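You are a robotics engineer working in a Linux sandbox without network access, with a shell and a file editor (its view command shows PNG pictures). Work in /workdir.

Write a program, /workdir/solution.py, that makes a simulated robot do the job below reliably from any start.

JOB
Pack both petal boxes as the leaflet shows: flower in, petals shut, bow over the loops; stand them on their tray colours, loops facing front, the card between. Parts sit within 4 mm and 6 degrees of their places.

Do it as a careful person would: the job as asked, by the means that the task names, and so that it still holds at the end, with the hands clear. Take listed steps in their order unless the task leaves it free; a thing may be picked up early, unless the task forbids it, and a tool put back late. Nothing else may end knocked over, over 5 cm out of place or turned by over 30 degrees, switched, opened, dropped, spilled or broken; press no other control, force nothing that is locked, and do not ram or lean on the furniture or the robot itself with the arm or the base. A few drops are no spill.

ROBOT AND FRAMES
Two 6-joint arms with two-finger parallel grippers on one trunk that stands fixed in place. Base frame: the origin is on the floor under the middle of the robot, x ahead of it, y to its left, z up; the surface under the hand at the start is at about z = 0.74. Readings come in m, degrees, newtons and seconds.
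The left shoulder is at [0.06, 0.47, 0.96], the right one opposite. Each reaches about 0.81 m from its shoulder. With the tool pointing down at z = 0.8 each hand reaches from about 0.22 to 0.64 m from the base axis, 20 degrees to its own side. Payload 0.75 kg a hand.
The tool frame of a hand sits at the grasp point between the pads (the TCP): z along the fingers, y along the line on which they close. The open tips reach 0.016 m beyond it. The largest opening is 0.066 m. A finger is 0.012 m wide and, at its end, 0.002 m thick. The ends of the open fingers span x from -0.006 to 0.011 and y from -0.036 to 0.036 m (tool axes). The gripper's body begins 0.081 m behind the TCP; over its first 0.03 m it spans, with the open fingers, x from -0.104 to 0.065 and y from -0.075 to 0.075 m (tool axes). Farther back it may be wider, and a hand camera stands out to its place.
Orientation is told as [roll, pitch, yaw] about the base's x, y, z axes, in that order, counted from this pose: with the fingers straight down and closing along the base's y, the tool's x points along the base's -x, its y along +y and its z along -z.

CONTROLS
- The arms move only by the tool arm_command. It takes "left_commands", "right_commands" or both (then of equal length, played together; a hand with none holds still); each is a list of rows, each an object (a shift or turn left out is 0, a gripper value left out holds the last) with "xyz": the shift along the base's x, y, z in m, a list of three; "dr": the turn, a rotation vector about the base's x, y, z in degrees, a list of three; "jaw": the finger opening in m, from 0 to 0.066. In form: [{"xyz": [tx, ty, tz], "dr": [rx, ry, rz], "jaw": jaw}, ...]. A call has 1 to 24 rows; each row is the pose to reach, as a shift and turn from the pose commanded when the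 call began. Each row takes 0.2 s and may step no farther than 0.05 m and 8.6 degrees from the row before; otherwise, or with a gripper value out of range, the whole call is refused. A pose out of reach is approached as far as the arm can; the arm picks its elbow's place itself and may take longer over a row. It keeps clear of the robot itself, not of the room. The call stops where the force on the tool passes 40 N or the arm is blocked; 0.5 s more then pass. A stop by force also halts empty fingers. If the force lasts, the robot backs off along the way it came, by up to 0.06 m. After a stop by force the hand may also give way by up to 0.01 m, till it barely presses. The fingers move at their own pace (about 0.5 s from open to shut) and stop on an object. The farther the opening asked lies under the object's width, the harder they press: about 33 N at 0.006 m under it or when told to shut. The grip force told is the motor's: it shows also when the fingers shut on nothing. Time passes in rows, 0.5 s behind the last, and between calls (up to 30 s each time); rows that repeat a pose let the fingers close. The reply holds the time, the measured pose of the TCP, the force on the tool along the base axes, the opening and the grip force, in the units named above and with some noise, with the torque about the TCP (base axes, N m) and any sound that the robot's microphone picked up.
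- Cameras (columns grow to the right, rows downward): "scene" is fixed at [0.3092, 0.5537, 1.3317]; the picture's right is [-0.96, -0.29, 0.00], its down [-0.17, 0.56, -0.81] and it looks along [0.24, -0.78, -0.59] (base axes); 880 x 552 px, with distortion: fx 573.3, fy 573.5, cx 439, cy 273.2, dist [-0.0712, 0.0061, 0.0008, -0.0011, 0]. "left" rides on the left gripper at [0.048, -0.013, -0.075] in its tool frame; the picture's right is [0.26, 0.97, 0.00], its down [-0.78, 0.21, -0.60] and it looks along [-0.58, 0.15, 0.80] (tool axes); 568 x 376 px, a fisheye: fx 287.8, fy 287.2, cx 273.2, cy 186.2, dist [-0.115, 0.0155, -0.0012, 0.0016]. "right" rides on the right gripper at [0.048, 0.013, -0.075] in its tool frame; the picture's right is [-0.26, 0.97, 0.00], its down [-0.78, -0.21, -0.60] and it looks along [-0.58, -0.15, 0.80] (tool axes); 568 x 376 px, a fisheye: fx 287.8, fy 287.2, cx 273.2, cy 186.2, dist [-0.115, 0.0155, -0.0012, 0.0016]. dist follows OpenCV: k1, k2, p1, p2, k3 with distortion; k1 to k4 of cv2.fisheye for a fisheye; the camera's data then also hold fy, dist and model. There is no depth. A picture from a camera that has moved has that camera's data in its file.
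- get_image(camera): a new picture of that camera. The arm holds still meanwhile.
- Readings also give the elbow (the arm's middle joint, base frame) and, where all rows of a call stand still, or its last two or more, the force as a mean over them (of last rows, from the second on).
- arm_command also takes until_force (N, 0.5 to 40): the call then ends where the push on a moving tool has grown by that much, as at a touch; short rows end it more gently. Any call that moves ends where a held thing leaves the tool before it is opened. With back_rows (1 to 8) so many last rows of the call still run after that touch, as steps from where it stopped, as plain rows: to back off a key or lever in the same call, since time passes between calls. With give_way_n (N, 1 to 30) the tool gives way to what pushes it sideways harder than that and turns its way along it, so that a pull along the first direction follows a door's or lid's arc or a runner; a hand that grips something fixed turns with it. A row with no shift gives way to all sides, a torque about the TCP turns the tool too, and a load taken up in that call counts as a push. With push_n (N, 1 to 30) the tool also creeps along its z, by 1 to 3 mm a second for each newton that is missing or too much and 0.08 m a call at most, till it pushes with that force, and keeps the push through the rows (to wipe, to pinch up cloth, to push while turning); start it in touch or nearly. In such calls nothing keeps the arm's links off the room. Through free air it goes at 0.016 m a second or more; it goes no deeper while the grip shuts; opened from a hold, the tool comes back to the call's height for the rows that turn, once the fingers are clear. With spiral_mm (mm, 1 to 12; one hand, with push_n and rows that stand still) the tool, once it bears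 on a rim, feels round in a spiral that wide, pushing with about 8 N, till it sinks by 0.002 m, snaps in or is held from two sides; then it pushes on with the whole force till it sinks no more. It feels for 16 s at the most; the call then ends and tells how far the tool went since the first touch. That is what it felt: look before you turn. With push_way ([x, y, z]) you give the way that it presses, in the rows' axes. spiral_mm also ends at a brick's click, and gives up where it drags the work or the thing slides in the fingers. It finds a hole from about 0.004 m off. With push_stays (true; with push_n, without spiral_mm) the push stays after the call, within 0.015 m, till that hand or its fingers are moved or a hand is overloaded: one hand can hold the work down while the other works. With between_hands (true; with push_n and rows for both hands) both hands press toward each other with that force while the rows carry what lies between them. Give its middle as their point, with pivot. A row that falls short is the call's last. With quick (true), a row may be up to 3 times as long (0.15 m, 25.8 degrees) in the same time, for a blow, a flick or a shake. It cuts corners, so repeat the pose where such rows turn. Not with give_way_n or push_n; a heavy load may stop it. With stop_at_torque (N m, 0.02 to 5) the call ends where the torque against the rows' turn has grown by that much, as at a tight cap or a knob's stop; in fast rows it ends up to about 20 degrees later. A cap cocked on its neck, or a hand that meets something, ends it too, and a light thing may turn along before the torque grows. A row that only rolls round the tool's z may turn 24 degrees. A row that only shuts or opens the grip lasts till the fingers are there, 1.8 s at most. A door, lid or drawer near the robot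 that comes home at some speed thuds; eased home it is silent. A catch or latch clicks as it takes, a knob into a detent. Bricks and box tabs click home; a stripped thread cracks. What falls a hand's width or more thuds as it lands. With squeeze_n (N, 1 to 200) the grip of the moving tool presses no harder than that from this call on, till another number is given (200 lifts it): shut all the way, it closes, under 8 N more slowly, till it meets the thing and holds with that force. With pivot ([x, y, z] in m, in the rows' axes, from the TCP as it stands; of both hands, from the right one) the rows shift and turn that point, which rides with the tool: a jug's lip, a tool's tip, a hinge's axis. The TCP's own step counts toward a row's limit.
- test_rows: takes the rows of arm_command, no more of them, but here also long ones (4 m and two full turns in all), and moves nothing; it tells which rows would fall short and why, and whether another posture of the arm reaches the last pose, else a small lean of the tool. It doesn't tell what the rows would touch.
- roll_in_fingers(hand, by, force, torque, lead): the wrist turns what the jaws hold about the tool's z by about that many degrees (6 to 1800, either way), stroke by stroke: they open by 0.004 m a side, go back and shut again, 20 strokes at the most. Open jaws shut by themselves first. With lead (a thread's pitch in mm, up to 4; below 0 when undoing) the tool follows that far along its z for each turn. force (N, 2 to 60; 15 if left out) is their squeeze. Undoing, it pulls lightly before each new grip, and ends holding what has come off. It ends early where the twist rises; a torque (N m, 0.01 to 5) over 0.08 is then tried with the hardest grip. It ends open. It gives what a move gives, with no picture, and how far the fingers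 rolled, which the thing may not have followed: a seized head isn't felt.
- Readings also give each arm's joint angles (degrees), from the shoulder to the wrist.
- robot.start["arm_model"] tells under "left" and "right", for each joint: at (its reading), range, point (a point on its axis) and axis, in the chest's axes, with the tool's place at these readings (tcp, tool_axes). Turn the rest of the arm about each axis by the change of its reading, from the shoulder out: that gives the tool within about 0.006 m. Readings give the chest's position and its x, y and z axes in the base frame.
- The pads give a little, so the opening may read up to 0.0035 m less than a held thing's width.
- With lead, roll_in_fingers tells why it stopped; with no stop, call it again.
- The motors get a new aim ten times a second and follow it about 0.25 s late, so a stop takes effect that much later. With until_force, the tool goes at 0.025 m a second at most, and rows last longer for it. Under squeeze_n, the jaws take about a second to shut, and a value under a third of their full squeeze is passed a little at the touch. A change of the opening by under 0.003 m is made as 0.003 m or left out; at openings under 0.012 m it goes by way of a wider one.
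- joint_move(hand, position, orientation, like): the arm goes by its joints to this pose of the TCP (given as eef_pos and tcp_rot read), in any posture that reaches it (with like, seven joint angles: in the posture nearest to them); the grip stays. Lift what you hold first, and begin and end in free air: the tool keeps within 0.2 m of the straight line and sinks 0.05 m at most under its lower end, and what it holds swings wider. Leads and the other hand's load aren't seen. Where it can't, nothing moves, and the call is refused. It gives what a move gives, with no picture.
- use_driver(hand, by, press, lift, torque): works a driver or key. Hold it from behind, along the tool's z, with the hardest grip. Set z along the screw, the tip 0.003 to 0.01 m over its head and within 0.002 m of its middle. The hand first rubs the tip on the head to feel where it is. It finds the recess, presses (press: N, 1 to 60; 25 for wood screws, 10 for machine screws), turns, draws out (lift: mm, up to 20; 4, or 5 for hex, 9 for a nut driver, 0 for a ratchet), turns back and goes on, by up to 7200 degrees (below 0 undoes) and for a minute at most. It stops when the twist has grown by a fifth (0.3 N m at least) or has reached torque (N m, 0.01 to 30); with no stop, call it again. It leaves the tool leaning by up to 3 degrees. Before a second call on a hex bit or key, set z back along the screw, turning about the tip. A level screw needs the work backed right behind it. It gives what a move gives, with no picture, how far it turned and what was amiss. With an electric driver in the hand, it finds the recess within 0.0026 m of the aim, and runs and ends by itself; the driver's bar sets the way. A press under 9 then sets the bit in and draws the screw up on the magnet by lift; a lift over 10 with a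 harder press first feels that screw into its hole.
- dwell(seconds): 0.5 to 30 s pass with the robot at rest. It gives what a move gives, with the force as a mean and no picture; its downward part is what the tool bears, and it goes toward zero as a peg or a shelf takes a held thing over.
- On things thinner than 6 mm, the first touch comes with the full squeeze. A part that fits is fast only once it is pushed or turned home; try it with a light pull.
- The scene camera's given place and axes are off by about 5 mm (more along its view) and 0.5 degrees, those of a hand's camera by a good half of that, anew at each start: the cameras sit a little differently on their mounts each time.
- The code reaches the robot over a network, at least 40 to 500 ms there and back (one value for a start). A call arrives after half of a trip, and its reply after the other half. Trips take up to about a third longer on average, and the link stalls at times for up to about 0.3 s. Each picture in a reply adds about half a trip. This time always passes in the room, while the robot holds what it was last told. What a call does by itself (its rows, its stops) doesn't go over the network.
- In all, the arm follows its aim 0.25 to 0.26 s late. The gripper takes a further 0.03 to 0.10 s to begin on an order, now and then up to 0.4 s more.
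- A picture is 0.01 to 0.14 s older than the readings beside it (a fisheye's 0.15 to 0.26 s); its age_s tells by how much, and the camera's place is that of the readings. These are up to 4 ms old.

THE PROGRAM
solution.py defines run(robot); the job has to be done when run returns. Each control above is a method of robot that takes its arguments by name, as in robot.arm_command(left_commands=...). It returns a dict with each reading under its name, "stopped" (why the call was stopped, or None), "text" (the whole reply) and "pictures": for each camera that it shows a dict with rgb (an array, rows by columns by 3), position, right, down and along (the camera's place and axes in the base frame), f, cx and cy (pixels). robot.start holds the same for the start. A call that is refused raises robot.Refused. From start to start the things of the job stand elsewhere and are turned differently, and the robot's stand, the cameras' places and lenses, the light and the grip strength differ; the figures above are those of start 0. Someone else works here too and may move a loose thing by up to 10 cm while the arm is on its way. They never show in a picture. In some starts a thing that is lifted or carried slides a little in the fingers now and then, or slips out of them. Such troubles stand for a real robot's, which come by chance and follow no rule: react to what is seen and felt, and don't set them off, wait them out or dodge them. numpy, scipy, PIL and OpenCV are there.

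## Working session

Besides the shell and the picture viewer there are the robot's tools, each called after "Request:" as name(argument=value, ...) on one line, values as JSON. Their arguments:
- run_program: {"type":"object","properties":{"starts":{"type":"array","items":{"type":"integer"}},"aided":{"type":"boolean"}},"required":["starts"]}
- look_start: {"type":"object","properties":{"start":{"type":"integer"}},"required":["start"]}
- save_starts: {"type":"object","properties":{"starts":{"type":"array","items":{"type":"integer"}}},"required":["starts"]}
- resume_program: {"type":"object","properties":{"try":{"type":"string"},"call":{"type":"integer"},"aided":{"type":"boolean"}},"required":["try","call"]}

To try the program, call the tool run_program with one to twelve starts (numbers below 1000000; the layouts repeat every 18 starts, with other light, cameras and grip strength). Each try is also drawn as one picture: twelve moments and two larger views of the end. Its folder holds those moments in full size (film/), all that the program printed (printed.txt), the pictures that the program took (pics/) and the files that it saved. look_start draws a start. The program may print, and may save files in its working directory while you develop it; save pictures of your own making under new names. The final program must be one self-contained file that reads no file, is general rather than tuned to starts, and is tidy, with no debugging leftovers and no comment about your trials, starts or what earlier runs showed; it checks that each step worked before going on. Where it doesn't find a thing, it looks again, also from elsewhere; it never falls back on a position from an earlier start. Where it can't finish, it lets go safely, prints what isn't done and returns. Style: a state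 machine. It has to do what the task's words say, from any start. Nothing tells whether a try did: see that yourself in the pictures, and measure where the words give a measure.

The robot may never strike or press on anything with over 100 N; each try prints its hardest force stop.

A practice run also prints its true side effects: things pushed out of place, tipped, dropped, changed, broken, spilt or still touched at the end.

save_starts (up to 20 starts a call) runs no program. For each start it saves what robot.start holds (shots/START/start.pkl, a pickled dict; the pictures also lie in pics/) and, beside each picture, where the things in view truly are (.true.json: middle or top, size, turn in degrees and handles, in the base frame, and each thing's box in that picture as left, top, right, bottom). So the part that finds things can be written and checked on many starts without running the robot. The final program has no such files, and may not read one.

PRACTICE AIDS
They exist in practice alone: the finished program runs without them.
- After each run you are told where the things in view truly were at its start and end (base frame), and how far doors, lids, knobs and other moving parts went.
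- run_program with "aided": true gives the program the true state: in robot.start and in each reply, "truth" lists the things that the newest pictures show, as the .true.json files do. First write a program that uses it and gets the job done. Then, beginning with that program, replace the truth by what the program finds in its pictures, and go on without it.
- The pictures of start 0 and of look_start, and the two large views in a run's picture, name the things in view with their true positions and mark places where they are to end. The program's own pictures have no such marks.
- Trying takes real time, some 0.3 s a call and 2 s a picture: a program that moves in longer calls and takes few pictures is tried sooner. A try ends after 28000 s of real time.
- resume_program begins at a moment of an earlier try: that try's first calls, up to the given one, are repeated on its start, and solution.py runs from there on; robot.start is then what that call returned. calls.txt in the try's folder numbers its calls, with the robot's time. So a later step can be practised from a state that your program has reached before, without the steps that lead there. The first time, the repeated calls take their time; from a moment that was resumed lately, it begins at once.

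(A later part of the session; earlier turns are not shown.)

```bash
cd /workdir; cat src/d_job.py
```

```text
# ---------------------------------------------------------------- the job

FLOWER_OF = {"green": "rose", "pink": "peony"}
BENCH = np.array([0.33, 0.0, TABLE])     # here both hands can point straight down into the tray
RESTING = 0.016                          # height of an open box's floor as it rests on a pocket's rim
ABOVE, PINCH, BOW_SEAT = 0.105, 0.022, 0.058     # heights over a box's floor: fingers to look and to pinch, the bow
WEDGED, SHUT = 4.0, 5.5                  # a box's twist when it is wedged in its pocket; the most that a shut petal gapes
SLOT_PLAY = 0.0008                       # how far the card can be from its slot's middle


def from_rectangle(points, where, half):
    """The level distances of points from a rectangle in a frame."""
    return np.linalg.norm(np.maximum(np.abs((points - where[0]) @ where[1])[:, :2] - half, 0), axis=1)


def side_profile(angle):
    """Distances from the box's middle, and heights, along a side petal."""
    origin, axes = petal_frame(0, angle)
    return (origin + SIDE_EDGE @ axes.T).T[::2]


def petal_tips(box):
    return [side_profile(angle)[0, -1] for angle in box[[7, 9]]]


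def pocket_under(box):
    """The middle of the floor of the pocket against whose walls a box's petals lean."""
    out = (POCKET_RIM - POCKET_FLOOR) * np.sin(np.radians(box[6:]))
    return np.r_[box[:2], TABLE + POCKET_FLOOR] + Rz(box[3]) @ np.r_[out[:2] - out[2:], 0] / 2


def nearest(goals, to):
    return min(goals, key=lambda goal: np.abs(goal[1][1] - to[1]).sum())[1]


class Packer(Hands):
    """The steps of the job; each checks its own outcome and raises Trouble where it is amiss."""

    def __init__(self, robot):
        super().__init__(robot)
        self.robot = robot
        self.tray_fetched = False
        self.bows = {}              # the bow that sits on each box
        self.surveys = 0

    # ------------------------------------------------------------ looking

    def missing(self, names=THINGS):
        return [name for name in names if self.eyes.sightings[name] < 2]

    def take_in(self, view):
        for name in THINGS:
            if name in self.eyes.loose:
                self.eyes.sight(view, name)
        if self.eyes.sightings["card"] and "card" in self.eyes.loose:
            card = self.world["card"]
            self.holder = np.r_[card[:2], TABLE], Rz(card[3])

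    def wake(self):
        start = self.robot.start["pictures"]
        for hand in SIDE:
            self.eyes.find_mount(self.eyes.view(hand, start[hand]))
        self.take_in(self.eyes.view("scene", start["scene"]))
        for hand in SIDE:
            self.arms.jump(hand, postures(hand, *raised(self.rest_pose(hand), 0.025))[0])

    def survey(self):
        """Look over the table, each time from other places; after the first time only until nothing is missing."""
        self.take_in(self.eyes.view("scene"))
        lower, aside = 0.03 * (self.surveys % 3), 20 * (self.surveys % 2)
        for hand, side in SIDE.items():
            for x, y, yaw, tilt in ((0.26, 0.12, 15, 0), (0.38, 0.15, 60, 15), (0.5, 0.28, -15, 0), (0.52, 0.36, 105, 0)):
                if self.missing() or not self.surveys:
                    self.travel(hand, at_tip([x, -y * side, TABLE + 0.26 - lower], pointing((yaw - aside) * side, tilt)))
                    self.take_in(self.eyes.view(hand))
        self.surveys += 1
        if self.missing(THINGS if self.tray_fetched else ("green box", "pink box", "tray", "card")):
            raise Trouble("not found: " + ", ".join(self.missing()))

    # ------------------------------------------------------------ making room

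    def bench(self):
        """The tray's frame while it is worked on."""
        return BENCH, Rz(90 * np.sign(wrap(self.world["tray"][3])))

    def lane(self, start, end):
        """Frames along which the tray slides clear of the card's holder."""
        holder = placed(HOLDER, *self.holder)[1]
        lanes = []
        for corner in ((start[0] + end[0]) / 2, np.r_[start[0][0], end[0][1:]], np.r_[end[0][0], start[0][1:]]):
            middle = corner, turn(turn_of(end[1] @ start[1].T) / 2) @ start[1]
            frames = [start] + between(start, middle, 0.012, 2) + between(middle, end, 0.012, 2)
            lanes.append((min(0.015, *(from_rectangle(holder, where, (0.1325, 0.041)).min() for where in frames)), frames))
        return max(lanes, key=lambda lane: lane[0])[1]

    def room_left(self, points):
        """How far points stay from the places that the tray and the open boxes on it need."""
        lane = [] if self.tray_fetched else self.lane(frame(self.world["tray"]), self.bench())[::2]
        return np.min([from_rectangle(points, self.bench(), half) for half in ((0.19, 0.04), (0.14, 0.075))]
                      + [from_rectangle(points, where, (0.1325, 0.041)) for where in lane], 0)

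    def pocket(self, colour, z=0.0):
        p, R = frame(self.world["tray"])
        return p + R @ [POCKET_AT[colour], 0, z]

    def side_of(self, colour):
        """1 where this colour's pocket lies to the left on the bench, -1 to the right."""
        return np.sign(self.bench()[1][1, 0] * POCKET_AT[colour])

    def bow_of(self, colour):
        spare = [name for name in BOWS if name not in self.bows.values()]
        return self.bows.get(colour) or max(spare, key=lambda name: self.world[name][1] * self.side_of(colour))

    def free_spots(self, name, toward, in_lane=False):
        """Goals on the table for a thing, the cheaper the nearer to a point."""
        kind, now = kind_of(name), self.world[name]
        others = cKDTree(self.obstacles(name)[:, :2])
        own = self.points(name, lying(name)[0])[::7]
        middles = np.array([[x, y, TABLE] for x in np.arange(0.25, 0.56, 0.025) for y in np.arange(-0.425, 0.43, 0.025)])
        away = np.linalg.norm(middles[:, :2] - toward, axis=1)
        goals = []
        for yaw in range(0, 180, 45 if kind == "box" else 180):
            outlines = (middles[:, None] + own @ Rz(yaw).T) * [1, 1, 0]
            apart = others.query(outlines[..., :2])[0].min(1)
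            free = (apart > 0.018) & (np.abs(outlines[..., 1]).max(1) < 0.465) & (outlines[..., 0].min(1) > STAND_FRONT + 0.008)
            if in_lane:
                free &= away < np.linalg.norm(now[:2] - toward) - 0.05
            else:
                free &= self.room_left(outlines.reshape(-1, 3)).reshape(len(middles), -1).min(1) > 0.024
            costs = 12 * away + 60 * np.maximum(0, 0.045 - apart)
            turns = (yaw, yaw + 180) if kind == "box" else now[3] + np.arange(0, 360, 45)
            goals += [(cost, (middle, Rz(a))) for cost, middle in zip(costs[free], middles[free]) for a in turns]
        return goals

    def set_aside(self, name, goals):
        transfer = self.reach_for(name, goals)
        self.close_on(name, transfer)
        self.carry(transfer.goal)
        self.go(transfer.hand, raised(self.pose_for(transfer.goal), 0.001), step=0.01)
        self.let_go([0.005, 0.005, 0.0003, 4, 0.2, 0.2, 4])
        self.lay_flat(name)
        if not self.look(transfer.hand, name):
            self.eyes.sightings[name] = 0
            raise Trouble(f"the {name} is not where it was put")

    def lay_flat(self, name):
        """Believe a thing to lie on the table, about where it is thought to be."""
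        values, spread = lying(name)
        values[[0, 1, 3]], spread[:2] = self.world[name][[0, 1, 3]], 0.006
        self.world.put(name, values, spread * np.r_[1, 1, 1, 0.5, 1, 1, [2] * (len(values) - 6)])
        self.eyes.loose.add(name)

    def ways_to_clear(self, blocking, bays):
        """Moves that make way, as (thing, goals, the most it may cost), the most useful first."""
        boxes = [name for name in blocking if kind_of(name) == "box"]
        small = [name for name in bays if kind_of(name) != "box" and self.eyes.sightings[name]]
        for name in boxes:
            yield name, self.free_spots(name, bays[name]), 6
        for box in boxes:
            for name in small:
                if np.linalg.norm(self.world[name][:2] - bays[box]) < 0.11:
                    yield name, [goal for goal in self.free_spots(name, bays[box] * 1.3)
                                 if np.linalg.norm(goal[1][0][:2] - bays[box]) > 0.135], 12
            yield box, self.free_spots(box, bays[box], in_lane=True), 12
        for name in blocking:
            yield name, self.free_spots(name, bays[name]), np.inf

    def bay(self, colour):
        """About where things wait for the arm that packs this box."""
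        return np.array([0.3, 0.3 * self.side_of(colour)])

    def clear(self):
        """Move the things that lie in the tray's way."""
        for _ in range(14):
            bays = {name: self.bay(colour) for colour, flower in FLOWER_OF.items()
                    for name in (colour + " box", flower, self.bow_of(colour)) if name in self.eyes.loose}
            blocking = [name for name in THINGS if name in bays and self.eyes.sightings[name]
                        and self.room_left(self.points(name)).min() < 0.012]
            if not blocking:
                break
            for name, goals, limit in self.ways_to_clear(blocking, bays):
                transfer = self.plan(name, goals)
                if transfer and transfer.cost < limit:
                    self.set_aside(name, goals)
                    break
            else:
                break
        if blocking:
            raise Trouble("cannot clear away: " + ", ".join(blocking))
        if self.missing():
            raise Trouble("not found: " + ", ".join(self.missing()))

    def fetch_tray(self):
        """Open the fingers into the corners of a pocket and slide the tray to the bench."""
        transfer = self.reach_for("tray", [(0, self.bench())])
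        hand, start = transfer.hand, frame(self.world["tray"])
        self.close_on("tray", transfer)
        self.go(hand, *[self.pose_for(where) for where in self.lane(start, transfer.goal)], free=False)
        self.let_go([0.005, 0.005, 0.0003, 3, 0.2, 0.2])
        self.lay_flat("tray")
        if not self.look(hand, "tray"):
            self.eyes.sightings["tray"] = 0
            raise Trouble("the tray is not where it was slid")
        p, R = frame(self.world["tray"])
        if np.linalg.norm(p - BENCH) > 0.02 or abs(turn_of(R @ transfer.goal[1].T)[2]) > 8:
            raise Trouble("the tray did not come along")
        self.tray_fetched = True

    # ------------------------------------------------------------ the flowers

    def within_reach(self, name, goals, colour):
        """Hand a thing over by way of the table where no arm takes it to its goal with ease."""
        transfer = self.plan(name, goals, colour + " box")
        if name in self.eyes.loose and (transfer is None or transfer.cost > 7):
            self.set_aside(name, self.free_spots(name, self.bay(colour)))

    def set_out(self, colour):
        """Rest the open box on its pocket, with the loops along the tray."""
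        name = colour + " box"

        def goals():
            return [(0, (self.pocket(colour, RESTING), Rz(self.world["tray"][3] + a))) for a in (0, 180)]
        self.within_reach(name, goals(), colour)
        for _ in range(4):
            transfer = self.reach_for(name, goals())
            hand = transfer.hand
            self.close_on(name, transfer)
            self.carry(transfer.goal)
            self.check_held("tray")
            place = self.pose_for(nearest(goals(), transfer.goal))
            self.hover(hand, raised(place, 0.03))
            self.go(hand, raised(place, 0.002), step=0.008)
            self.let_go([0.003, 0.003, 0.0007, 3, 2, 2, 9])
            if name not in self.look(hand, name, "tray"):
                raise Trouble(f"the {name} is not on its pocket")
            box = self.world[name]
            if (np.linalg.norm((box[:3] - self.pocket(colour))[:2]) < 0.0035 and np.hypot(*box[4:6]) < 5
                    and abs(wrap(box[3] - self.world["tray"][3], 180)) < 4):
                return
        raise Trouble(f"the {name} does not sit square on its pocket")

    def flower(self, colour):
        """Stand the flower in the middle of the box."""
        name, box = FLOWER_OF[colour], colour + " box"

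        def goals():
            return [(0, (self.world[box][:3] + UP * 0.001, Rz(self.world[name][3] + a))) for a in range(0, 360, 30)]
        self.within_reach(name, goals(), colour)
        for _ in range(4):
            transfer = self.reach_for(name, goals(), box)
            hand = transfer.hand
            self.close_on(name, transfer)
            self.carry(transfer.goal)
            self.check_held(box)
            place = self.pose_for((self.world[box][:3] + UP * 0.001, transfer.goal[1]))
            self.hover(hand, raised(place, 0.01))
            self.go(hand, place, step=0.005)
            self.let_go([0.003, 0.003, 0.001, 0.1, 0.1, 0.1])
            if len(self.look(hand, box, name)) < 2:
                raise Trouble(f"the {name} does not show in its box")
            if np.linalg.norm(self.world[name][:2] - self.world[box][:2]) < 0.0025:
                return self.packed.add(name)
        raise Trouble(f"the {name} does not stand in the middle of its box")

    # ------------------------------------------------------------ the petals

    def hand_of(self, colour):
        return "left" if self.side_of(colour) > 0 else "right"

    def faces_front(self, colour):
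        return abs(wrap(self.world[colour + " box"][3] - self.world["tray"][3], 180)) > 45

    def twist_of(self, colour):
        """How far a box is from square with its pocket."""
        return wrap(self.world[colour + " box"][3] - self.world["tray"][3], 90)

    def tool_over(self, colour, twist=None):
        """Tool axes that close on a box's side petals and leave room for the other hand."""
        yaw = self.world[colour + " box"][3] + (0 if twist is None else twist - self.twist_of(colour))
        wish = 0 if self.faces_front(colour) else 90 * self.side_of(colour)
        return pointing(wish + wrap(yaw - wish, 180), 0)

    def see_box(self, hand, colour):
        name = colour + " box"
        self.world.loosen(name, [0.001, 0.001, 0.0003, 1.5, 0, 0, 4, 4, 4, 4])
        if not self.look(hand, name):
            raise Trouble(f"the {name} does not show on the tray")

    def over_box(self, colour, alone=True):
        """Bring its hand over a box and look at it from there."""
        name, hand = colour + " box", self.hand_of(colour)
        for _ in range(3):
            place = self.world[name][:3]
            self.travel(hand, at_tip(place + UP * ABOVE, self.tool_over(colour)), alone=alone)
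            self.see_box(hand, colour)
            if np.linalg.norm(self.world[name][:3] - place) < 0.008:
                return hand
        raise Trouble(f"the {name} does not stay in place")

    def sink(self, colour):
        """Press the box down into its pocket, whose rim raises the petals."""
        name, height = colour + " box", FLOWERS[FLOWER_OF[colour]][0][..., 2].max()
        hand = self.over_box(colour)
        for deeper in (0.001, 0.003, 0.005):
            box = self.world[name]
            R, floor = self.tool_over(colour) @ Ry(3), np.r_[box[:2], TABLE + POCKET_FLOOR]
            self.arms.jaw(hand, 0)
            self.go(hand, at_tip(box[:3] + UP * (height + 0.008), R), step=0.012)
            self.go(hand, *[at_tip(floor + UP * (height - deeper), R)] * 2, step=0.002, free=False)
            self.go(hand, at_tip(floor + UP * ABOVE, R), (*at_tip(floor + UP * ABOVE, R), OPEN), step=0.012)
            self.expect(name, (floor + UP * 0.002, Rz(box[3])), [0.002, 0.002, 0.0015, 2, 1.5, 1.5, 7], [17] * 4)
            self.see_box(hand, colour)
            if sum(petal_tips(self.world[name])) < OPEN - 0.006:
                return
        raise Trouble(f"the {name}'s petals stay too wide for the fingers")

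    def pinch(self, *colours):
        """Slide the fingers down the outside of the boxes' side petals and press these shut."""
        radii, heights = side_profile(9)
        paths, goals = {}, {}
        for colour in colours:
            box, hand, R = self.world[colour + " box"], self.hand_of(colour), self.tool_over(colour)
            tips, floor = petal_tips(box), pocket_under(box)
            between_tips = box[:3] + Rz(box[3]) @ [0, (tips[0] - tips[1]) / 2, 0]
            paths[hand] = [at_tip(between_tips + UP * z, R) for z in (0.09, 0.078, 0.066, 0.066, 0.052)] + [
                (*at_tip(floor + UP * z, R), np.clip(2 * np.interp(z, heights, radii) + 0.003, 0.055, OPEN))
                for z in np.arange(0.052, PINCH, -0.004)]
            goals[hand] = at_tip(floor + UP * PINCH, R)
            self.expect(colour + " box", (floor, Rz(box[3])), [0.001] * 3 + [1] * 4, [0] * 4)
        self.together(paths, free=False, squeeze_n=5)
        self.together({hand: [goal, goal] for hand, goal in goals.items()})
        self.arms.settle(goals)
        self.arms.jaws(goals, 0, squeeze_n=6)
        for hand in goals:
            if not 0.049 < self.arms[hand].width < 0.058:
                self.arms.jaws(goals, OPEN, 2)
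                raise Trouble(f"the {hand} hand's grip on its box is {self.arms[hand].width * 1000:.0f} mm wide")

    def over_floor(self, colour, z, twist):
        return at_tip(self.world[colour + " box"][:3] + UP * z, self.tool_over(colour, twist))

    def rise(self, *colours):
        """Draw the open fingers up from round the boxes."""
        self.together({self.hand_of(colour): [raised(self.arms[self.hand_of(colour)].pose, z) for z in np.linspace(0, ABOVE - PINCH, 7)]
                       for colour in colours}, squeeze_n=200)

    def roll(self, ways, angle):
        """Turn the hands on the boxes {colour: way} about their own axes."""
        self.arms.nudge(5, {self.hand_of(colour): [self.side_of(colour) * way * angle] * 2 for colour, way in ways.items()})

    def side_petals(self, colour):
        """Measure the side petals' angles of a box that stands between its hand's fingers."""
        name, view = colour + " box", self.eyes.view(self.hand_of(colour))
        box = gauge(view, self.world.camera(view), colour, self.world[name])
        if box is None:
            return np.full(2, np.inf)
        self.expect(name, (np.r_[box[:2], TABLE + POCKET_FLOOR], Rz(box[3])), [0.001, 0.001, 0.0003, 1, 0.2, 0.2, 1], box[6:])
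        return box[[7, 9]]

    def wedge(self, ways):
        """Twist both pinched boxes, against each other, until their pockets' walls keep the petals shut."""
        self.together({self.hand_of(colour): [self.over_floor(colour, PINCH, way * twist) for twist in (0, 4, 8, 10, 10)]
                       for colour, way in ways.items()}, free=False)
        for colour, way in ways.items():
            box = self.world[colour + " box"]
            self.expect(colour + " box", (box[:3], Rz(box[3] + WEDGED * way - self.twist_of(colour))), [0.001] * 3 + [1] * 4)

    def balance(self, ways):
        """Shift each wedged box until its side petals share the play that is left; gives whether they are shut."""
        wide, roll, pinched = ways, 10 - WEDGED, {}
        for attempt in range(10):
            hands = [self.hand_of(colour) for colour in wide]
            pinched.update({hand: self.arms[hand].pose[0] for hand in hands})
            self.arms.jaws(hands, OPEN, 2)
            self.roll(wide, -roll)
            self.arms.rest(*hands)
            sides = {colour: self.side_petals(colour) for colour in ways}
            shut = max(map(max, sides.values())) < SHUT
            if shut or attempt == 9 or max(map(sum, sides.values())) > 13:
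                return shut
            wide, roll, goals = {colour: way for colour, way in ways.items() if sides[colour].max() > SHUT - 0.35}, 1.3, {}
            for colour in wide:
                hand, sideways = self.hand_of(colour), frame(self.world[colour + " box"])[1][:, 1]
                shift = (POCKET_RIM - POCKET_FLOOR) * np.radians(sides[colour] @ [0.5, -0.5])
                goals[hand] = pinched[hand] + sideways * shift, sideways
            self.arms.inch(goals)
            self.arms.jaws(goals, 0, squeeze_n=6)
            self.roll(wide, roll)

    def both_over(self):
        for colour in sorted(POCKET_AT, key=lambda colour: abs(self.arms[self.hand_of(colour)].pose[0][1])):
            self.over_box(colour, alone=False)

    def shut(self):
        """Press the side petals shut, then the loop petals."""
        for way in (1, -1, 1, -1, 1):
            ways = {colour: way * self.side_of(colour) for colour in POCKET_AT}
            self.both_over()
            self.pinch(*POCKET_AT)
            self.wedge(ways)
            shut = self.balance(ways)
            self.rise(*POCKET_AT)
            green, pink = (pocket_under(self.world[colour + " box"]) for colour in POCKET_AT)
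            self.expect("tray", (np.r_[(green + pink)[:2] / 2, TABLE], Rz(heading(pink - green))), [0.002, 0.002, 0.0003, 1, 0.2, 0.2])
            if shut:
                return
        raise Trouble("the petals do not stay shut")

    # ------------------------------------------------------------ bows, places and card

    def seat_of_bow(self, colour, yaw=0):
        box = self.world[colour + " box"]
        return box[:3] + UP * BOW_SEAT, Rz(box[3] + yaw)

    def bow(self, colour):
        """Slide a bow down over both loops."""
        name, box = self.bow_of(colour), colour + " box"

        def goals():
            return [(0, self.seat_of_bow(colour, a)) for a in (0, 180)]
        self.within_reach(name, goals(), colour)
        transfer = self.reach_for(name, goals(), box)
        hand = transfer.hand
        self.close_on(name, transfer)
        self.carry(transfer.goal)
        p, R = self.arms[hand].pose
        self.go(hand, (p - 0.03 * R[:, 0] * [1, 1, 0], R))
        if not self.check_held(box):
            raise Trouble(f"the {box} does not show under its bow")
        place = self.pose_for(nearest(goals(), transfer.goal))
        self.go(hand, raised(place, 0.04))
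        self.hover(hand, raised(place, 0.033))
        self.go(hand, *[raised(place, -0.002)] * 2, step=0.004, free=False)
        if self.arms[hand].pose[0][2] > place[0][2] + 0.005:
            self.go(hand, raised(place, 0.04))
            raise Trouble(f"the bow does not slide over the {box}'s loops")
        self.let_go([0.002, 0.002, 0.002, 3, 3, 3])
        if len(self.look(hand, box, name)) < 2 or np.linalg.norm(self.world[name][:3] - self.seat_of_bow(colour)[0]) > 0.004:
            raise Trouble(f"the bow does not sit on the {box}")
        self.packed.add(name)
        self.bows[colour] = name

    def stand(self, colour):
        """Lift the box out of its pocket and stand it there with the loops facing front."""
        name, hand = colour + " box", self.over_box(colour)
        self.pinch(colour)
        self.hold(hand, name)
        floor, yaw = self.world[name][:3], self.world[name][3] - self.twist_of(colour)
        turned = yaw - 90 * self.side_of(colour)
        self.go(hand, *[self.pose_for((floor + UP * z, Rz(a))) for z, a in ((0, yaw), (0.021, yaw), (0.021, yaw), (0.021, turned))],
                step=0.007)
        self.check_held()
        self.hover(hand, self.pose_for((floor + UP * 0.017, Rz(turned))))
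        self.go(hand, *[self.pose_for((floor - UP * 0.001, Rz(turned)))] * 2, step=0.003, free=False)
        if self.held_frame()[0][2] > floor[2] + 0.004:
            raise Trouble(f"the {name} does not go into its pocket")
        self.holding = None
        self.arms.jaw(hand, OPEN, 2)
        self.rise(colour)
        self.expect(name, (floor, Rz(turned)), [0.002, 0.002, 0.0003, 1.5, 0.2, 0.2, 1], [0, 15, 0, 15])
        self.see_box(hand, colour)

    def card(self):
        """Stand the card in the tray's slot, with the same face to the front."""
        def goal():
            tray, yaw = self.world["tray"], self.world["card"][3]
            return tray[:3] + UP * POCKET_FLOOR, Rz(yaw + wrap(tray[3] - yaw, 180))
        transfer = self.reach_for("card", [(0, goal())])
        hand = transfer.hand
        self.close_on("card", transfer)
        self.carry(transfer.goal)
        p, R = raised(self.pose_for(transfer.goal), 0.035)
        self.go(hand, raised(self.pose_for(transfer.goal), 0.035), (p - R[:, 1] * HAND_CAMERA[hand][0][1], R))
        if not self.check_held("tray"):
            raise Trouble("the slot does not show under the card")
        place = self.pose_for(goal())
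        self.go(hand, raised(place, 0.022))
        self.hover(hand, raised(place, 0.016))
        self.go(hand, place, place, step=0.002, free=False)
        if self.arms[hand].pose[0][2] > place[0][2] + 0.005:
            raise Trouble("the card does not go into its slot")
        self.let_go([0.002, 0.002, 0.002, 2, 3, 3])

    def astride(self, hand, slot, aside, z):
        """The pose with the fingers on either side of a slot, so far along its y and so high over the card's foot."""
        p, R = slot
        return at_tip(np.r_[(p + R[:, 1] * aside)[:2], TABLE + POCKET_FLOOR + z],
                      pointing(-90 * SIDE[hand] + wrap(heading(R[:, 0]) - 90, 180), 0))

    def card_lean(self, hand):
        """Look along the card from above; gives by how much it leans toward its y."""
        tray = frame(self.world["tray"])
        p, R = self.astride(hand, tray, 0, 0.09)
        self.travel(hand, (p - R[:, 1] * HAND_CAMERA[hand][0][1], R))
        view, fits = self.eyes.view(hand), []
        for lean in (-8, -4, 0, 4, 8):
            axes = tray[1] @ turn([lean, 0, 0])
            self.expect("card", (tray[0] + UP * POCKET_RIM - axes[:, 2] * (POCKET_RIM - POCKET_FLOOR), axes),
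                        [0.002, 0.002, 0.0005, 1.5, 3, 3], [TRAY_TOP - POCKET_FLOOR])
            fits.append(self.world.fit(view, "card", self.world["card"], (12, 8, 5, 3, 3)))
        best = max(fits, key=lambda fit: fit.fitting * fit.in_sight)
        if best.fitting < 0.55 or best.in_sight < 0.5:
            raise Trouble("the card does not stand in its slot")
        self.eyes.accept("card", best)
        return np.degrees(np.arcsin(frame(self.world["card"])[1][:, 2] @ tray[1][:, 1]))

    def upright(self):
        """Ease the card's top over from where it leans, until it stands; gives whether it had to be touched."""
        hand, jaw = self.hand_of("pink"), GRIPS["card"].jaw
        for touches in range(5):
            lean = self.card_lean(hand)
            if abs(lean) < 4.2:
                return touches > 0
            (p, R), side = frame(self.world["card"]), np.sign(lean)
            slot = p + R[:, 2] * (POCKET_RIM - POCKET_FLOOR) - R[:, 1] * side * SLOT_PLAY, Rz(heading(R[:, 0]))
            self.go(hand, *[(*self.astride(hand, slot, 0, z), jaw) for z in (0.075, 0.06, 0.06, 0.043)], step=0.008)
            self.go(hand, *[self.astride(hand, slot, -side * (jaw / 2 + 0.0014), 0.043)] * 2, step=0.0025)
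            self.go(hand, *[self.astride(hand, slot, -side * 0.004, z) for z in (0.043, 0.07)],
                    (*self.astride(hand, slot, 0, 0.09), OPEN), step=0.008)
        raise Trouble("the card does not stay upright")

    # ------------------------------------------------------------ after a trouble

    def put_back(self):
        """Set a thing that is still held down where it was taken; one that has slipped out is to be sought."""
        hand, name, _ = self.holding
        if self.still_held() and name != "tray":
            self.carry(self.taken_from)
            self.go(hand, self.pose_for(self.taken_from), step=0.005, free=False)
        lost = not self.still_held()
        self.let_go([0.005, 0.005, 0.001, 4, 2, 2, 6])
        if lost or self.taken_from[0][2] < TABLE + 0.002 or name == "card":
            self.lay_flat(name)
            self.eyes.sightings[name] = 0

    def let_all_go(self):
        """Empty both hands and take them out of the way."""
        if self.holding:
            self.put_back()
        for hand in SIDE:
            pose = self.arms[hand].pose
            if tip_of(pose)[2] < TABLE + 0.11:
                self.go(hand, drawn_back(pose, TABLE + 0.11 - tip_of(pose)[2]), step=0.012, free=False)
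            self.arms.jaw(hand, OPEN, squeeze_n=200)
        for hand in SIDE:
            self.park(hand)
```

```bash
cd /workdir; cat src/e_run.py; cat dev/x.py dev/all.py; cat mk.sh; cat tmp/pre.py tmp/ed.py
```

```text
# ---------------------------------------------------------------- the state machine

class State(Enum):
    WAKE = "cameras calibrated"
    SURVEY = "parts found"
    CLEAR = "room made for the tray"
    FETCH_TRAY = "tray within reach of both hands"
    SET_OUT = "{} box set out"
    FLOWER = "flower in the {} box"
    SINK = "{} box's petals raised"
    SHUT = "petals shut"
    BOW = "bow over the {} box's loops"
    STAND = "{} box on its colour, loops facing front"
    RESHUT = "petals shut after the turn"
    CARD = "card between the boxes"
    UPRIGHT = "card upright"
    TIGHTEN = "petals shut at the end"
    CHECK = "last check"
    RECOVER = "hands emptied after a trouble"
    FINISH = "hands clear"
    END = ""


Task = namedtuple("Task", "state colour", defaults=[None])
PLAN = [Task(State.WAKE), Task(State.SURVEY), Task(State.CLEAR), Task(State.FETCH_TRAY),
        *[Task(state, colour) for colour in POCKET_AT for state in (State.SET_OUT, State.FLOWER, State.SINK)],
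        Task(State.SHUT),
        *[Task(state, colour) for state in (State.BOW, State.STAND) for colour in POCKET_AT],
        Task(State.RESHUT), Task(State.CARD), Task(State.UPRIGHT), Task(State.TIGHTEN), Task(State.CHECK)]
TRIES = 5       # how often one task may fail before the job is given up


class Job:
    """Goes from task to task of the plan; a trouble leads by way of RECOVER back to the first that is not done."""

    def __init__(self, robot):
        self.packer = packer = Packer(robot)
        self.amiss = (Trouble, robot.Refused)
        self.task, self.done, self.failures = PLAN[0], set(), Counter()
        self.actions = {
            State.WAKE: packer.wake, State.SURVEY: packer.survey, State.CLEAR: packer.clear,
            State.FETCH_TRAY: packer.fetch_tray, State.SET_OUT: packer.set_out, State.FLOWER: packer.flower,
            State.SINK: packer.sink, State.SHUT: packer.shut, State.BOW: packer.bow, State.STAND: packer.stand,
            State.RESHUT: packer.shut, State.CARD: packer.card, State.UPRIGHT: packer.upright,
            State.TIGHTEN: packer.shut, State.CHECK: self.check, State.RECOVER: self.recover,
            State.FINISH: packer.let_all_go}

    def check(self):
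        """Touching the card eases the petals, so they are then tightened and checked once more."""
        if self.packer.upright():
            self.done.discard(Task(State.TIGHTEN))
            raise Trouble("the card had leant over")

    def recover(self):
        self.done -= {Task(State.SURVEY), Task(State.CLEAR)}
        self.packer.let_all_go()

    def left_to_do(self):
        return [task for task in PLAN if task not in self.done]

    def step(self):
        task = self.task
        try:
            self.actions[task.state](*filter(None, [task.colour]))
        except self.amiss as trouble:
            print(f"{task.state.name}: {trouble}")
            self.failures[task] += 1
            if self.failures[task] < TRIES:
                self.task = task if task.state is State.FINISH else Task(State.RECOVER)
            else:
                self.task = Task(State.END if task.state is State.FINISH else State.FINISH)
        else:
            self.done.add(task)
            self.task = Task(State.END) if task.state is State.FINISH else (self.left_to_do() or [Task(State.FINISH)])[0]


def run(robot):
    job = Job(robot)
    while job.task.state is not State.END:
        job.step()
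    undone = [task.state.value.format(task.colour) for task in job.left_to_do()]
    print("Not done: " + "; ".join(undone) if undone else "Both boxes are packed and on the tray, the card between them.")


# ---- development harness
import pickle,traceback,time,sys
np.set_printoptions(precision=2,suppress=True,linewidth=200)
LOG=[]; TRUTH={}; MISS=[]
TN={'green box':'green favour box','pink box':'pink favour box','tray':'wooden favour tray','rose':'yellow wax rose','peony':'purple wax peony','card':'greeting card'}
def _truth(r):
    bows=[t for t in r.get('truth',[]) or [] if t['name']=='ribbon bow']
    for t in r.get('truth',[]) or []:
        if t['name']!='ribbon bow': TRUTH[t['name']]=t
    if len(bows)==2: TRUTH['bow0'],TRUTH['bow1']=bows
    elif bows:
        t=bows[0]; ks=[k for k in TRUTH if k.startswith('bow')]; d=[np.linalg.norm(np.array(TRUTH[k]['centre'])-t['centre']) for k in ks]
        TRUTH[ks[int(np.argmin(d))] if len(ks)==2 or (d and min(d)<0.01) else 'bow%d'%len(ks)]=t
class Spy:
    def __init__(s,robot):
        s.r=robot; s.start=robot.start; s.Refused=robot.Refused; s.last=robot.start; s.n=0; _truth(robot.start); s.p=None
        LOG.append(('start',{k:v for k,v in robot.start.items() if k!='text'}))
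    def __getattr__(s,name):
        f=getattr(s.r,name)
        def call(**kw):
            r=f(**kw); s.n+=1; _truth(r)
            if name=='get_image':
                pic=dict(r['pictures'][kw['camera']]); pic['rgb']=cv2.imencode('.jpg',pic['rgb'],[1,97,cv2.IMWRITE_JPEG_SAMPLING_FACTOR,cv2.IMWRITE_JPEG_SAMPLING_FACTOR_444])[1]
                w=s.p.world; LOG.append(('pic',kw['camera'],'c%d %s'%(s.n,sys._getframe(2).f_code.co_name),pic,{k:v for k,v in s.last.items() if k not in('pictures','text','truth')},dict(TRUTH),(dict(w.at),w.x.copy(),w.P.copy(),dict(s.p.eyes.sightings),set(s.p.eyes.loose),s.p.holding)))
            elif 'left_eef_pos' in r:
                s.last=r; LOG.append(('move',{k:v for k,v in r.items() if k not in('pictures','text')},name,kw,s.n))
                extra={k:v for k,v in r.items() if k not in s.start and 'allow a turn' not in k and 'mean force' not in k and k not in('truth','stopped')}
                if extra or r['stopped']: note('  call',s.n,'stopped',r['stopped'],extra)
            return r
        return call
def note(*a): print(*a,file=open('notes.txt','a'))
def tru(n,near=None):
    ts=[t for k,t in TRUTH.items() if k==TN.get(n) or n.endswith('bow') and k.startswith('bow')]
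    return None if not ts else ts[0] if near is None else min(ts,key=lambda t:np.linalg.norm(near[:2]-t['centre'][:2]))
def petals(col):
    x=TRUTH[col+' favour box']; out=[None]*4
    for n in ('left','right','front loop','back loop'):
        t=TRUTH.get(f'{col} box {n} petal')
        if t: out[int(round((heading(np.subtract(t['pivot'],x['centre']))-x['yaw'])/90))%4]=t['now']
    return out
def tinfo(n,v):
    t=tru(n,v)
    if t is None: return ''
    return 'true %s yaw %.1f tilt %.1f %s'%(np.round(np.multiply(t['centre'],1e3)).astype(int),t['yaw'],t.get('tilt',0),petals(n.split()[0]) if 'box' in n else '')
def watch(p):
    spy=p.robot; spy.p=p; acc=p.eyes.accept; fit=p.world.fit
    def fit2(view,name,start,reaches):
        f=fit(view,name,start,reaches); v=f.x[p.world.at[name]]
        if sys._getframe(2).f_code.co_name!='take_in' and sys._getframe(3).f_code.co_name!='take_in':
            note(f'  c{spy.n} {view.camera[0]} {name}: fit {f.fitting*100:.0f} sight {f.in_sight*100:.0f} sur {f.surprise:.0f}',np.round(np.r_[v[:3]*1e3,v[3:]],1),tinfo(name,v))
        return f
    p.world.fit=fit2
    play=p.arms.play
    def play2(plans,free=True,**o):
        r=play(plans,free,**o)
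        for h,pl in plans.items(): MISS.append((spy.n,h,free,len(pl),tip_of(p.arms[h].pose)-tip_of(forward(h,pl[-1][0])),p.arms[h].q+p.arms[h].offset-pl[-1][0]))
        return r
    p.arms.play=play2
JOB=[None]
def dump(p,tag):
    d={k:v for k,v in p.__dict__.items() if k not in('robot','arms','eyes','world','last_view')}
    j=JOB[0]; enc=lambda t:(t.state.name,t.colour)
    pickle.dump((d,p.world.at,p.world.x,p.world.P,p.eyes.sightings,p.eyes.loose,p.eyes.wood,{h:(a.command,a.learnt) for h,a in p.arms.arm.items()},dict(TRUTH),p.robot.n,(enc(j.task),[enc(t) for t in j.done])),open('s%d.pkl'%p.robot.n,'wb'))
    note('== call',p.robot.n,'t %.0f'%p.robot.last['time_s'],'real %.0f'%(time.time()-T0),tag)
def undump(p,fn):
    D=pickle.load(open(fn,'rb'))
    d,p.world.at,p.world.x,p.world.P,p.eyes.sightings,p.eyes.loose,p.eyes.wood,A,T,p.robot.n=D[:10]; p.__dict__.update(d)
    TRUTH.update(T)
    for h in A: p.arms[h].command,p.arms[h].learnt=A[h]; p.arms[h].offset=p.world.offset(h)
    if len(D)>10: dec=lambda t:Task(State[t[0]],t[1]); JOB[0].task=dec(D[10][0]); JOB[0].done=set(map(dec,D[10][1]))
T0=time.time(); _print=print
def print(*a,**k):
    _print(*a,**k)
    if 'file' not in k: note('!!',*a)
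def verdict():
    try:
        t=TRUTH['wooden favour tray']; R=Rz(t['yaw']); rel=lambda x,o:np.round((np.subtract(x['centre'],o)@R)[:2]*1e3).astype(int).tolist()
        out=['tray %s %d'%(t['centre'][:2],t['yaw'])]
        for c,f in FLOWER_OF.items():
            b=TRUTH[c+' favour box']; fl=TRUTH[TN[f]]; bw=tru('bow',np.array(b['centre']))
            out.append('%s %s z%d yaw %d tilt %d %s fl %s z%d t%d bow %s z%d y%d t%d'%(c[0],rel(b,t['centre']+R@[POCKET_AT[c],0,0]),b['centre'][2]*1e3-740,wrap(b['yaw']-t['yaw']-90,180),b['tilt'],petals(c),rel(fl,b['centre']),round((fl['centre'][2]-b['centre'][2])*1e3),fl['tilt'],rel(bw,b['centre']),round((bw['centre'][2]-b['centre'][2])*1e3),wrap(bw['yaw']-b['yaw'],180),bw['tilt']))
        k=TRUTH['greeting card']; out.append('card %s z%d y%d t%d'%(rel(k,t['centre']),round(k['centre'][2]*1e3-740),wrap(k['yaw']-t['yaw'],180),k['tilt']))
        return ' | '.join(out)
    except Exception as e: return repr(e)
def drive(p,until=None,most=6):
    j=JOB[0]
    while j.task.state is not State.END and j.task!=until and sum(j.failures.values())<most:
        t=j.task; j.step(); dump(p,'%s %s -> %s'%(t.state.name,t.colour or '',j.task.state.name))
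    p.eyes.view('scene'); note('END',verdict())
def run(robot):
    JOB[0]=Job(Spy(robot)); p=JOB[0].packer; watch(p)
    try: main(p)
    except Exception: note(traceback.format_exc()); _print(traceback.format_exc()[-400:])
    finally: pickle.dump(LOG,open('log.pkl','wb')); pickle.dump(MISS,open('miss.pkl','wb'))
def peek(p,tag,cam='scene'):
    if cam: p.eyes.view(cam)
    t=TRUTH['wooden favour tray']
    note(tag,'t %.0f'%p.robot.last['time_s'],'tray',t['centre'][:2],t['yaw'],*[(c[0],TRUTH[c+' favour box']['yaw'],petals(c)) for c in ('green','pink')])
def petals_as(col,yaw):
    x=TRUTH[col+' favour box']; out=[None]*4
    for n in ('left','right','front loop','back loop'):
        t=TRUTH.get(f'{col} box {n} petal')
        if t: out[int(round((heading(np.subtract(t['pivot'],x['centre']))-yaw)/90))%4]=t['now']
    return out
_sp=Packer.side_petals
def _sp2(p,colour):
    r=_sp(p,colour); v=p.world[colour+' box']; h=p.hand_of(colour)
    if TRUTH:
        t=TRUTH['wooden favour tray']; b=TRUTH[colour+' favour box']
        note('  G c%d t%.0f'%(p.robot.n,p.robot.last['time_s']),colour[0],np.round(r,1),'true',petals_as(colour,v[3]),'yaw',b['yaw'],'%.1f'%v[3],'tray',t['centre'][:2],t['yaw'],'hand',np.round(p.arms[h].pose[0]*1e3,1),'card',TRUTH.get('greeting card',{}).get('tilt'))
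    else: note('  G c%d'%p.robot.n,colour[0],np.round(r,1))
    return r
Packer.side_petals=_sp2
_inch=Arms.inch
def _inch2(a,goals):
    n=a.robot.n; before={h:(g[0]-a[h].pose[0])@g[1] for h,g in goals.items()}; _inch(a,goals)
    note('    inch',a.robot.n-n,'calls',*['%s %.2f -> %.2f'%(h[0],before[h]*1e3,(g[0]-a[h].pose[0])@g[1]*1e3) for h,g in goals.items()])
Arms.inch=_inch2
def main(p): drive(p)
#!/bin/bash
# ./mk.sh dev/eN.py -> experiment ; ./mk.sh -> final
cd /workdir
if [ -n "$1" ]; then cat src/*.py dev/x.py "$@" > solution.py; else cat src/*.py > solution.py; fi
python3 -c "import ast;ast.parse(open('solution.py').read())"
import sys,pickle,time,glob; sys.path.insert(0,'/workdir/dev')
for _f in sorted(glob.glob('/workdir/src/*.py')): exec(compile(open(_f).read(),_f,'exec'))
np.set_printoptions(precision=2,suppress=True,linewidth=200)
from sheet import sheet,rundir
TN={'green box':'green favour box','pink box':'pink favour box','tray':'wooden favour tray','rose':'yellow wax rose','peony':'purple wax peony','card':'greeting card'}
def tru(T,n,near):
    ts=[t for k,t in T.items() if k==TN.get(n) or n.endswith('bow') and k.startswith('bow')]
    return min(ts,key=lambda t:np.linalg.norm(near[:2]-t['centre'][:2])) if ts else None
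def terr(T,n,v):
    t=tru(T,n,v)
    if t is None: return '?'
    e=(v[:2]-t['centre'][:2])*1e3
    return '%.0f,%.0f'%tuple(e)+('' if n in FLOWERS else '/%.0f'%wrap(v[3]-t['yaw'],180))
class FakeRobot:
    def __init__(s,start): s.start=start
def crop(v,n,val,pose,size=240,pad=1.35):
    shapes=looks_of(n,val,pose[0]); uv=np.vstack([v.lens.project(s[1],pose) for s in shapes.values()]); c=(uv.min(0)+uv.max(0))/2; r=max(np.ptp(uv,axis=0).max()/2*pad,8); k=size/2/r
    M=np.array([[k,0,size/2-k*c[0]],[0,k,size/2-k*c[1]]]); im=cv2.warpAffine(np.ascontiguousarray(v.rgb[...,::-1]).astype(np.uint8),M,(size,size),flags=cv2.INTER_CUBIC)
    for s in shapes.values():
        m=cv2.warpAffine(v.draw(s[0],pose,4),np.array([[k/4,0,M[0,2]-k*.375],[0,k/4,M[1,2]-k*.375]]),(size,size))>127
        cv2.drawContours(im,cv2.findContours(m.astype(np.uint8),cv2.RETR_LIST,cv2.CHAIN_APPROX_NONE)[0],-1,(0,0,255),1)
    return im
def pics(run):
    L=pickle.load(open(rundir(run)+'/log.pkl','rb')); out=[]
    for e in L:
        if e[0]=='pic':
            if e[3]['rgb'].ndim<3: e[3]['rgb']=cv2.imdecode(e[3]['rgb'],1)
            out.append(e)
    return L,out
_LENS={}
def state(L,e):
    """a Packer as it was when picture e was taken, and the view"""
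    st=dict(L[0][1]); p=Packer(FakeRobot(st)); p.arms.take(e[4]); at,x,P,si,lo,ho=e[6]
    p.world.at,p.world.x,p.world.P,p.eyes.sightings,p.eyes.loose,p.holding=dict(at),x.copy(),P.copy(),dict(si),set(lo),ho
    p.eyes.lenses=_LENS.setdefault(id(L),{})
    for h in SIDE: p.arms[h].offset=p.world.offset(h)
    return p,p.eyes.view(e[1],e[3])
PAL=np.array([(90,140,190),(150,230,150),(200,170,250),(40,110,20),(110,30,200),(160,30,110),(0,220,230),(0,200,0),(220,220,220)],np.uint8)
def classes(v): k=PAL[v.kind]; k[v.dark]=0; return k
def bgr(v): return np.ascontiguousarray(v.rgb[...,::-1]).astype(np.uint8)
class Ed:
    def __init__(s,fn): s.fn='/workdir/src/'+fn; s.s=open(s.fn).read()
    def __call__(s,a,b):
        assert s.s.count(a)==1,(s.s.count(a),a)
        s.s=s.s.replace(a,b); open(s.fn,'w').write(s.s)
    def between(s,a,b,new):
        i=s.s.index(a); j=s.s.index(b,i+1) if b else len(s.s)
        s.s=s.s[:i]+new+s.s[j:]; open(s.fn,'w').write(s.s)
```

```bash
cd /workdir; for s in 108 109 110; do echo "== $s"; grep -E '^(==|!!|END|  call)' runs/042_start$s/notes.txt | cut -c1-170; done
```

```text
== 108
== call 2 t 6 real 6 WAKE  -> SURVEY
== call 20 t 51 real 56 SURVEY  -> CLEAR
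!! CLEAR: the grip on the green box is 0 mm wide
== call 27 t 69 real 73 CLEAR  -> RECOVER
== call 31 t 78 real 79 RECOVER  -> SURVEY
== call 32 t 78 real 82 SURVEY  -> CLEAR
!! CLEAR: the pink box is not where it was
== call 47 t 111 real 115 CLEAR  -> RECOVER
== call 50 t 116 real 118 RECOVER  -> SURVEY
== call 59 t 137 real 140 SURVEY  -> CLEAR
== call 85 t 188 real 190 CLEAR  -> FETCH_TRAY
== call 97 t 213 real 215 FETCH_TRAY  -> SET_OUT
!! SET_OUT: the green box does not show in the fingers
== call 106 t 233 real 239 SET_OUT green -> RECOVER
== call 116 t 257 real 265 RECOVER  -> SURVEY
== call 119 t 261 real 272 SURVEY  -> CLEAR
== call 119 t 261 real 272 CLEAR  -> SET_OUT
!! SET_OUT: the green box does not show in the fingers
== call 127 t 278 real 289 SET_OUT green -> RECOVER
== call 138 t 303 real 312 RECOVER  -> SURVEY
== call 141 t 308 real 319 SURVEY  -> CLEAR
== call 141 t 308 real 319 CLEAR  -> SET_OUT
!! SET_OUT: the green box does not show in the fingers
== call 149 t 324 real 338 SET_OUT green -> RECOVER
== call 159 t 348 real 360 RECOVER  -> SURVEY
== call 162 t 352 real 367 SURVEY  -> CLEAR
== call 162 t 352 real 367 CLEAR  -> SET_OUT
!! SET_OUT: the green box does not show in the fingers
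== call 170 t 368 real 384 SET_OUT green -> RECOVER
END tray [0.335, 0.001] -89 | g [2, 11] z76 yaw -90 tilt 28 [69.7, 84.0, 69.7, 70.5] fl [-34, 179] z-61 t0 bow [-341, -43] z-70 y53 t0 | p [207, -39] z0 yaw -1 tilt 0 [71
== 109
== call 2 t 5 real 5 WAKE  -> SURVEY
== call 20 t 48 real 52 SURVEY  -> CLEAR
!! CLEAR: the pink box has slipped out of the fingers
== call 41 t 97 real 104 CLEAR  -> RECOVER
  call 42 stopped None {'heard': 'thud'}
== call 47 t 107 real 112 RECOVER  -> SURVEY
== call 56 t 126 real 132 SURVEY  -> CLEAR
== call 56 t 126 real 132 CLEAR  -> FETCH_TRAY
== call 67 t 148 real 150 FETCH_TRAY  -> SET_OUT
!! SET_OUT: the green box does not show in the fingers
== call 76 t 167 real 169 SET_OUT green -> RECOVER
== call 86 t 189 real 192 RECOVER  -> SURVEY
== call 89 t 194 real 200 SURVEY  -> CLEAR
== call 89 t 194 real 200 CLEAR  -> SET_OUT
!! SET_OUT: the green box does not show in the fingers
== call 97 t 211 real 220 SET_OUT green -> RECOVER
== call 108 t 234 real 245 RECOVER  -> SURVEY
== call 111 t 239 real 253 SURVEY  -> CLEAR
== call 111 t 239 real 253 CLEAR  -> SET_OUT
!! SET_OUT: the green box does not show in the fingers
== call 119 t 255 real 274 SET_OUT green -> RECOVER
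== call 130 t 278 real 297 RECOVER  -> SURVEY
== call 133 t 283 real 303 SURVEY  -> CLEAR
== call 133 t 283 real 303 CLEAR  -> SET_OUT
!! SET_OUT: the green box does not show in the fingers
== call 141 t 299 real 320 SET_OUT green -> RECOVER
== call 151 t 321 real 341 RECOVER  -> SURVEY
== call 154 t 325 real 347 SURVEY  -> CLEAR
== call 154 t 325 real 347 CLEAR  -> SET_OUT
!! SET_OUT: the green box does not show in the fingers
== call 162 t 342 real 365 SET_OUT green -> FINISH
END tray [0.334, -0.002] -90 | g [3, 9] z75 yaw -89 tilt 29 [68.9, 67.7, 68.9, 84.0] fl [-63, 122] z-60 t0 bow [-147, -46] z-69 y63 t0 | p [264, 213] z0 yaw 84 tilt 0 [78
== 110
== call 2 t 5 real 5 WAKE  -> SURVEY
== call 20 t 49 real 54 SURVEY  -> CLEAR
!! CLEAR: the grip on the pink box is 0 mm wide
== call 40 t 89 real 98 CLEAR  -> RECOVER
== call 44 t 97 real 105 RECOVER  -> SURVEY
== call 45 t 97 real 108 SURVEY  -> CLEAR
== call 83 t 168 real 178 CLEAR  -> FETCH_TRAY
== call 93 t 186 real 196 FETCH_TRAY  -> SET_OUT
!! SET_OUT: the green box does not show in the fingers
== call 102 t 205 real 219 SET_OUT green -> RECOVER
== call 113 t 227 real 244 RECOVER  -> SURVEY
== call 116 t 232 real 251 SURVEY  -> CLEAR
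== call 116 t 232 real 251 CLEAR  -> SET_OUT
!! SET_OUT: the green box does not show in the fingers
== call 124 t 247 real 271 SET_OUT green -> RECOVER
== call 134 t 269 real 294 RECOVER  -> SURVEY
== call 137 t 273 real 300 SURVEY  -> CLEAR
== call 137 t 273 real 300 CLEAR  -> SET_OUT
!! SET_OUT: the green box does not show in the fingers
== call 145 t 289 real 317 SET_OUT green -> RECOVER
== call 155 t 311 real 339 RECOVER  -> SURVEY
== call 158 t 315 real 345 SURVEY  -> CLEAR
== call 158 t 315 real 345 CLEAR  -> SET_OUT
!! SET_OUT: the green box does not show in the fingers
== call 166 t 331 real 364 SET_OUT green -> RECOVER
== call 177 t 354 real 389 RECOVER  -> SURVEY
== call 180 t 358 real 395 SURVEY  -> CLEAR
== call 180 t 358 real 395 CLEAR  -> SET_OUT
!! SET_OUT: the green box does not show in the fingers
== call 188 t 373 real 410 SET_OUT green -> FINISH
END tray [0.332, 0.0] -90 | g [4, 10] z82 yaw -90 tilt 26 [69.0, 84.0, 69.3, 70.7] fl [-234, 95] z-67 t0 bow [-337, -40] z-76 y-70 t0 | p [284, 19] z0 yaw 0 tilt 0 [71.7,
```

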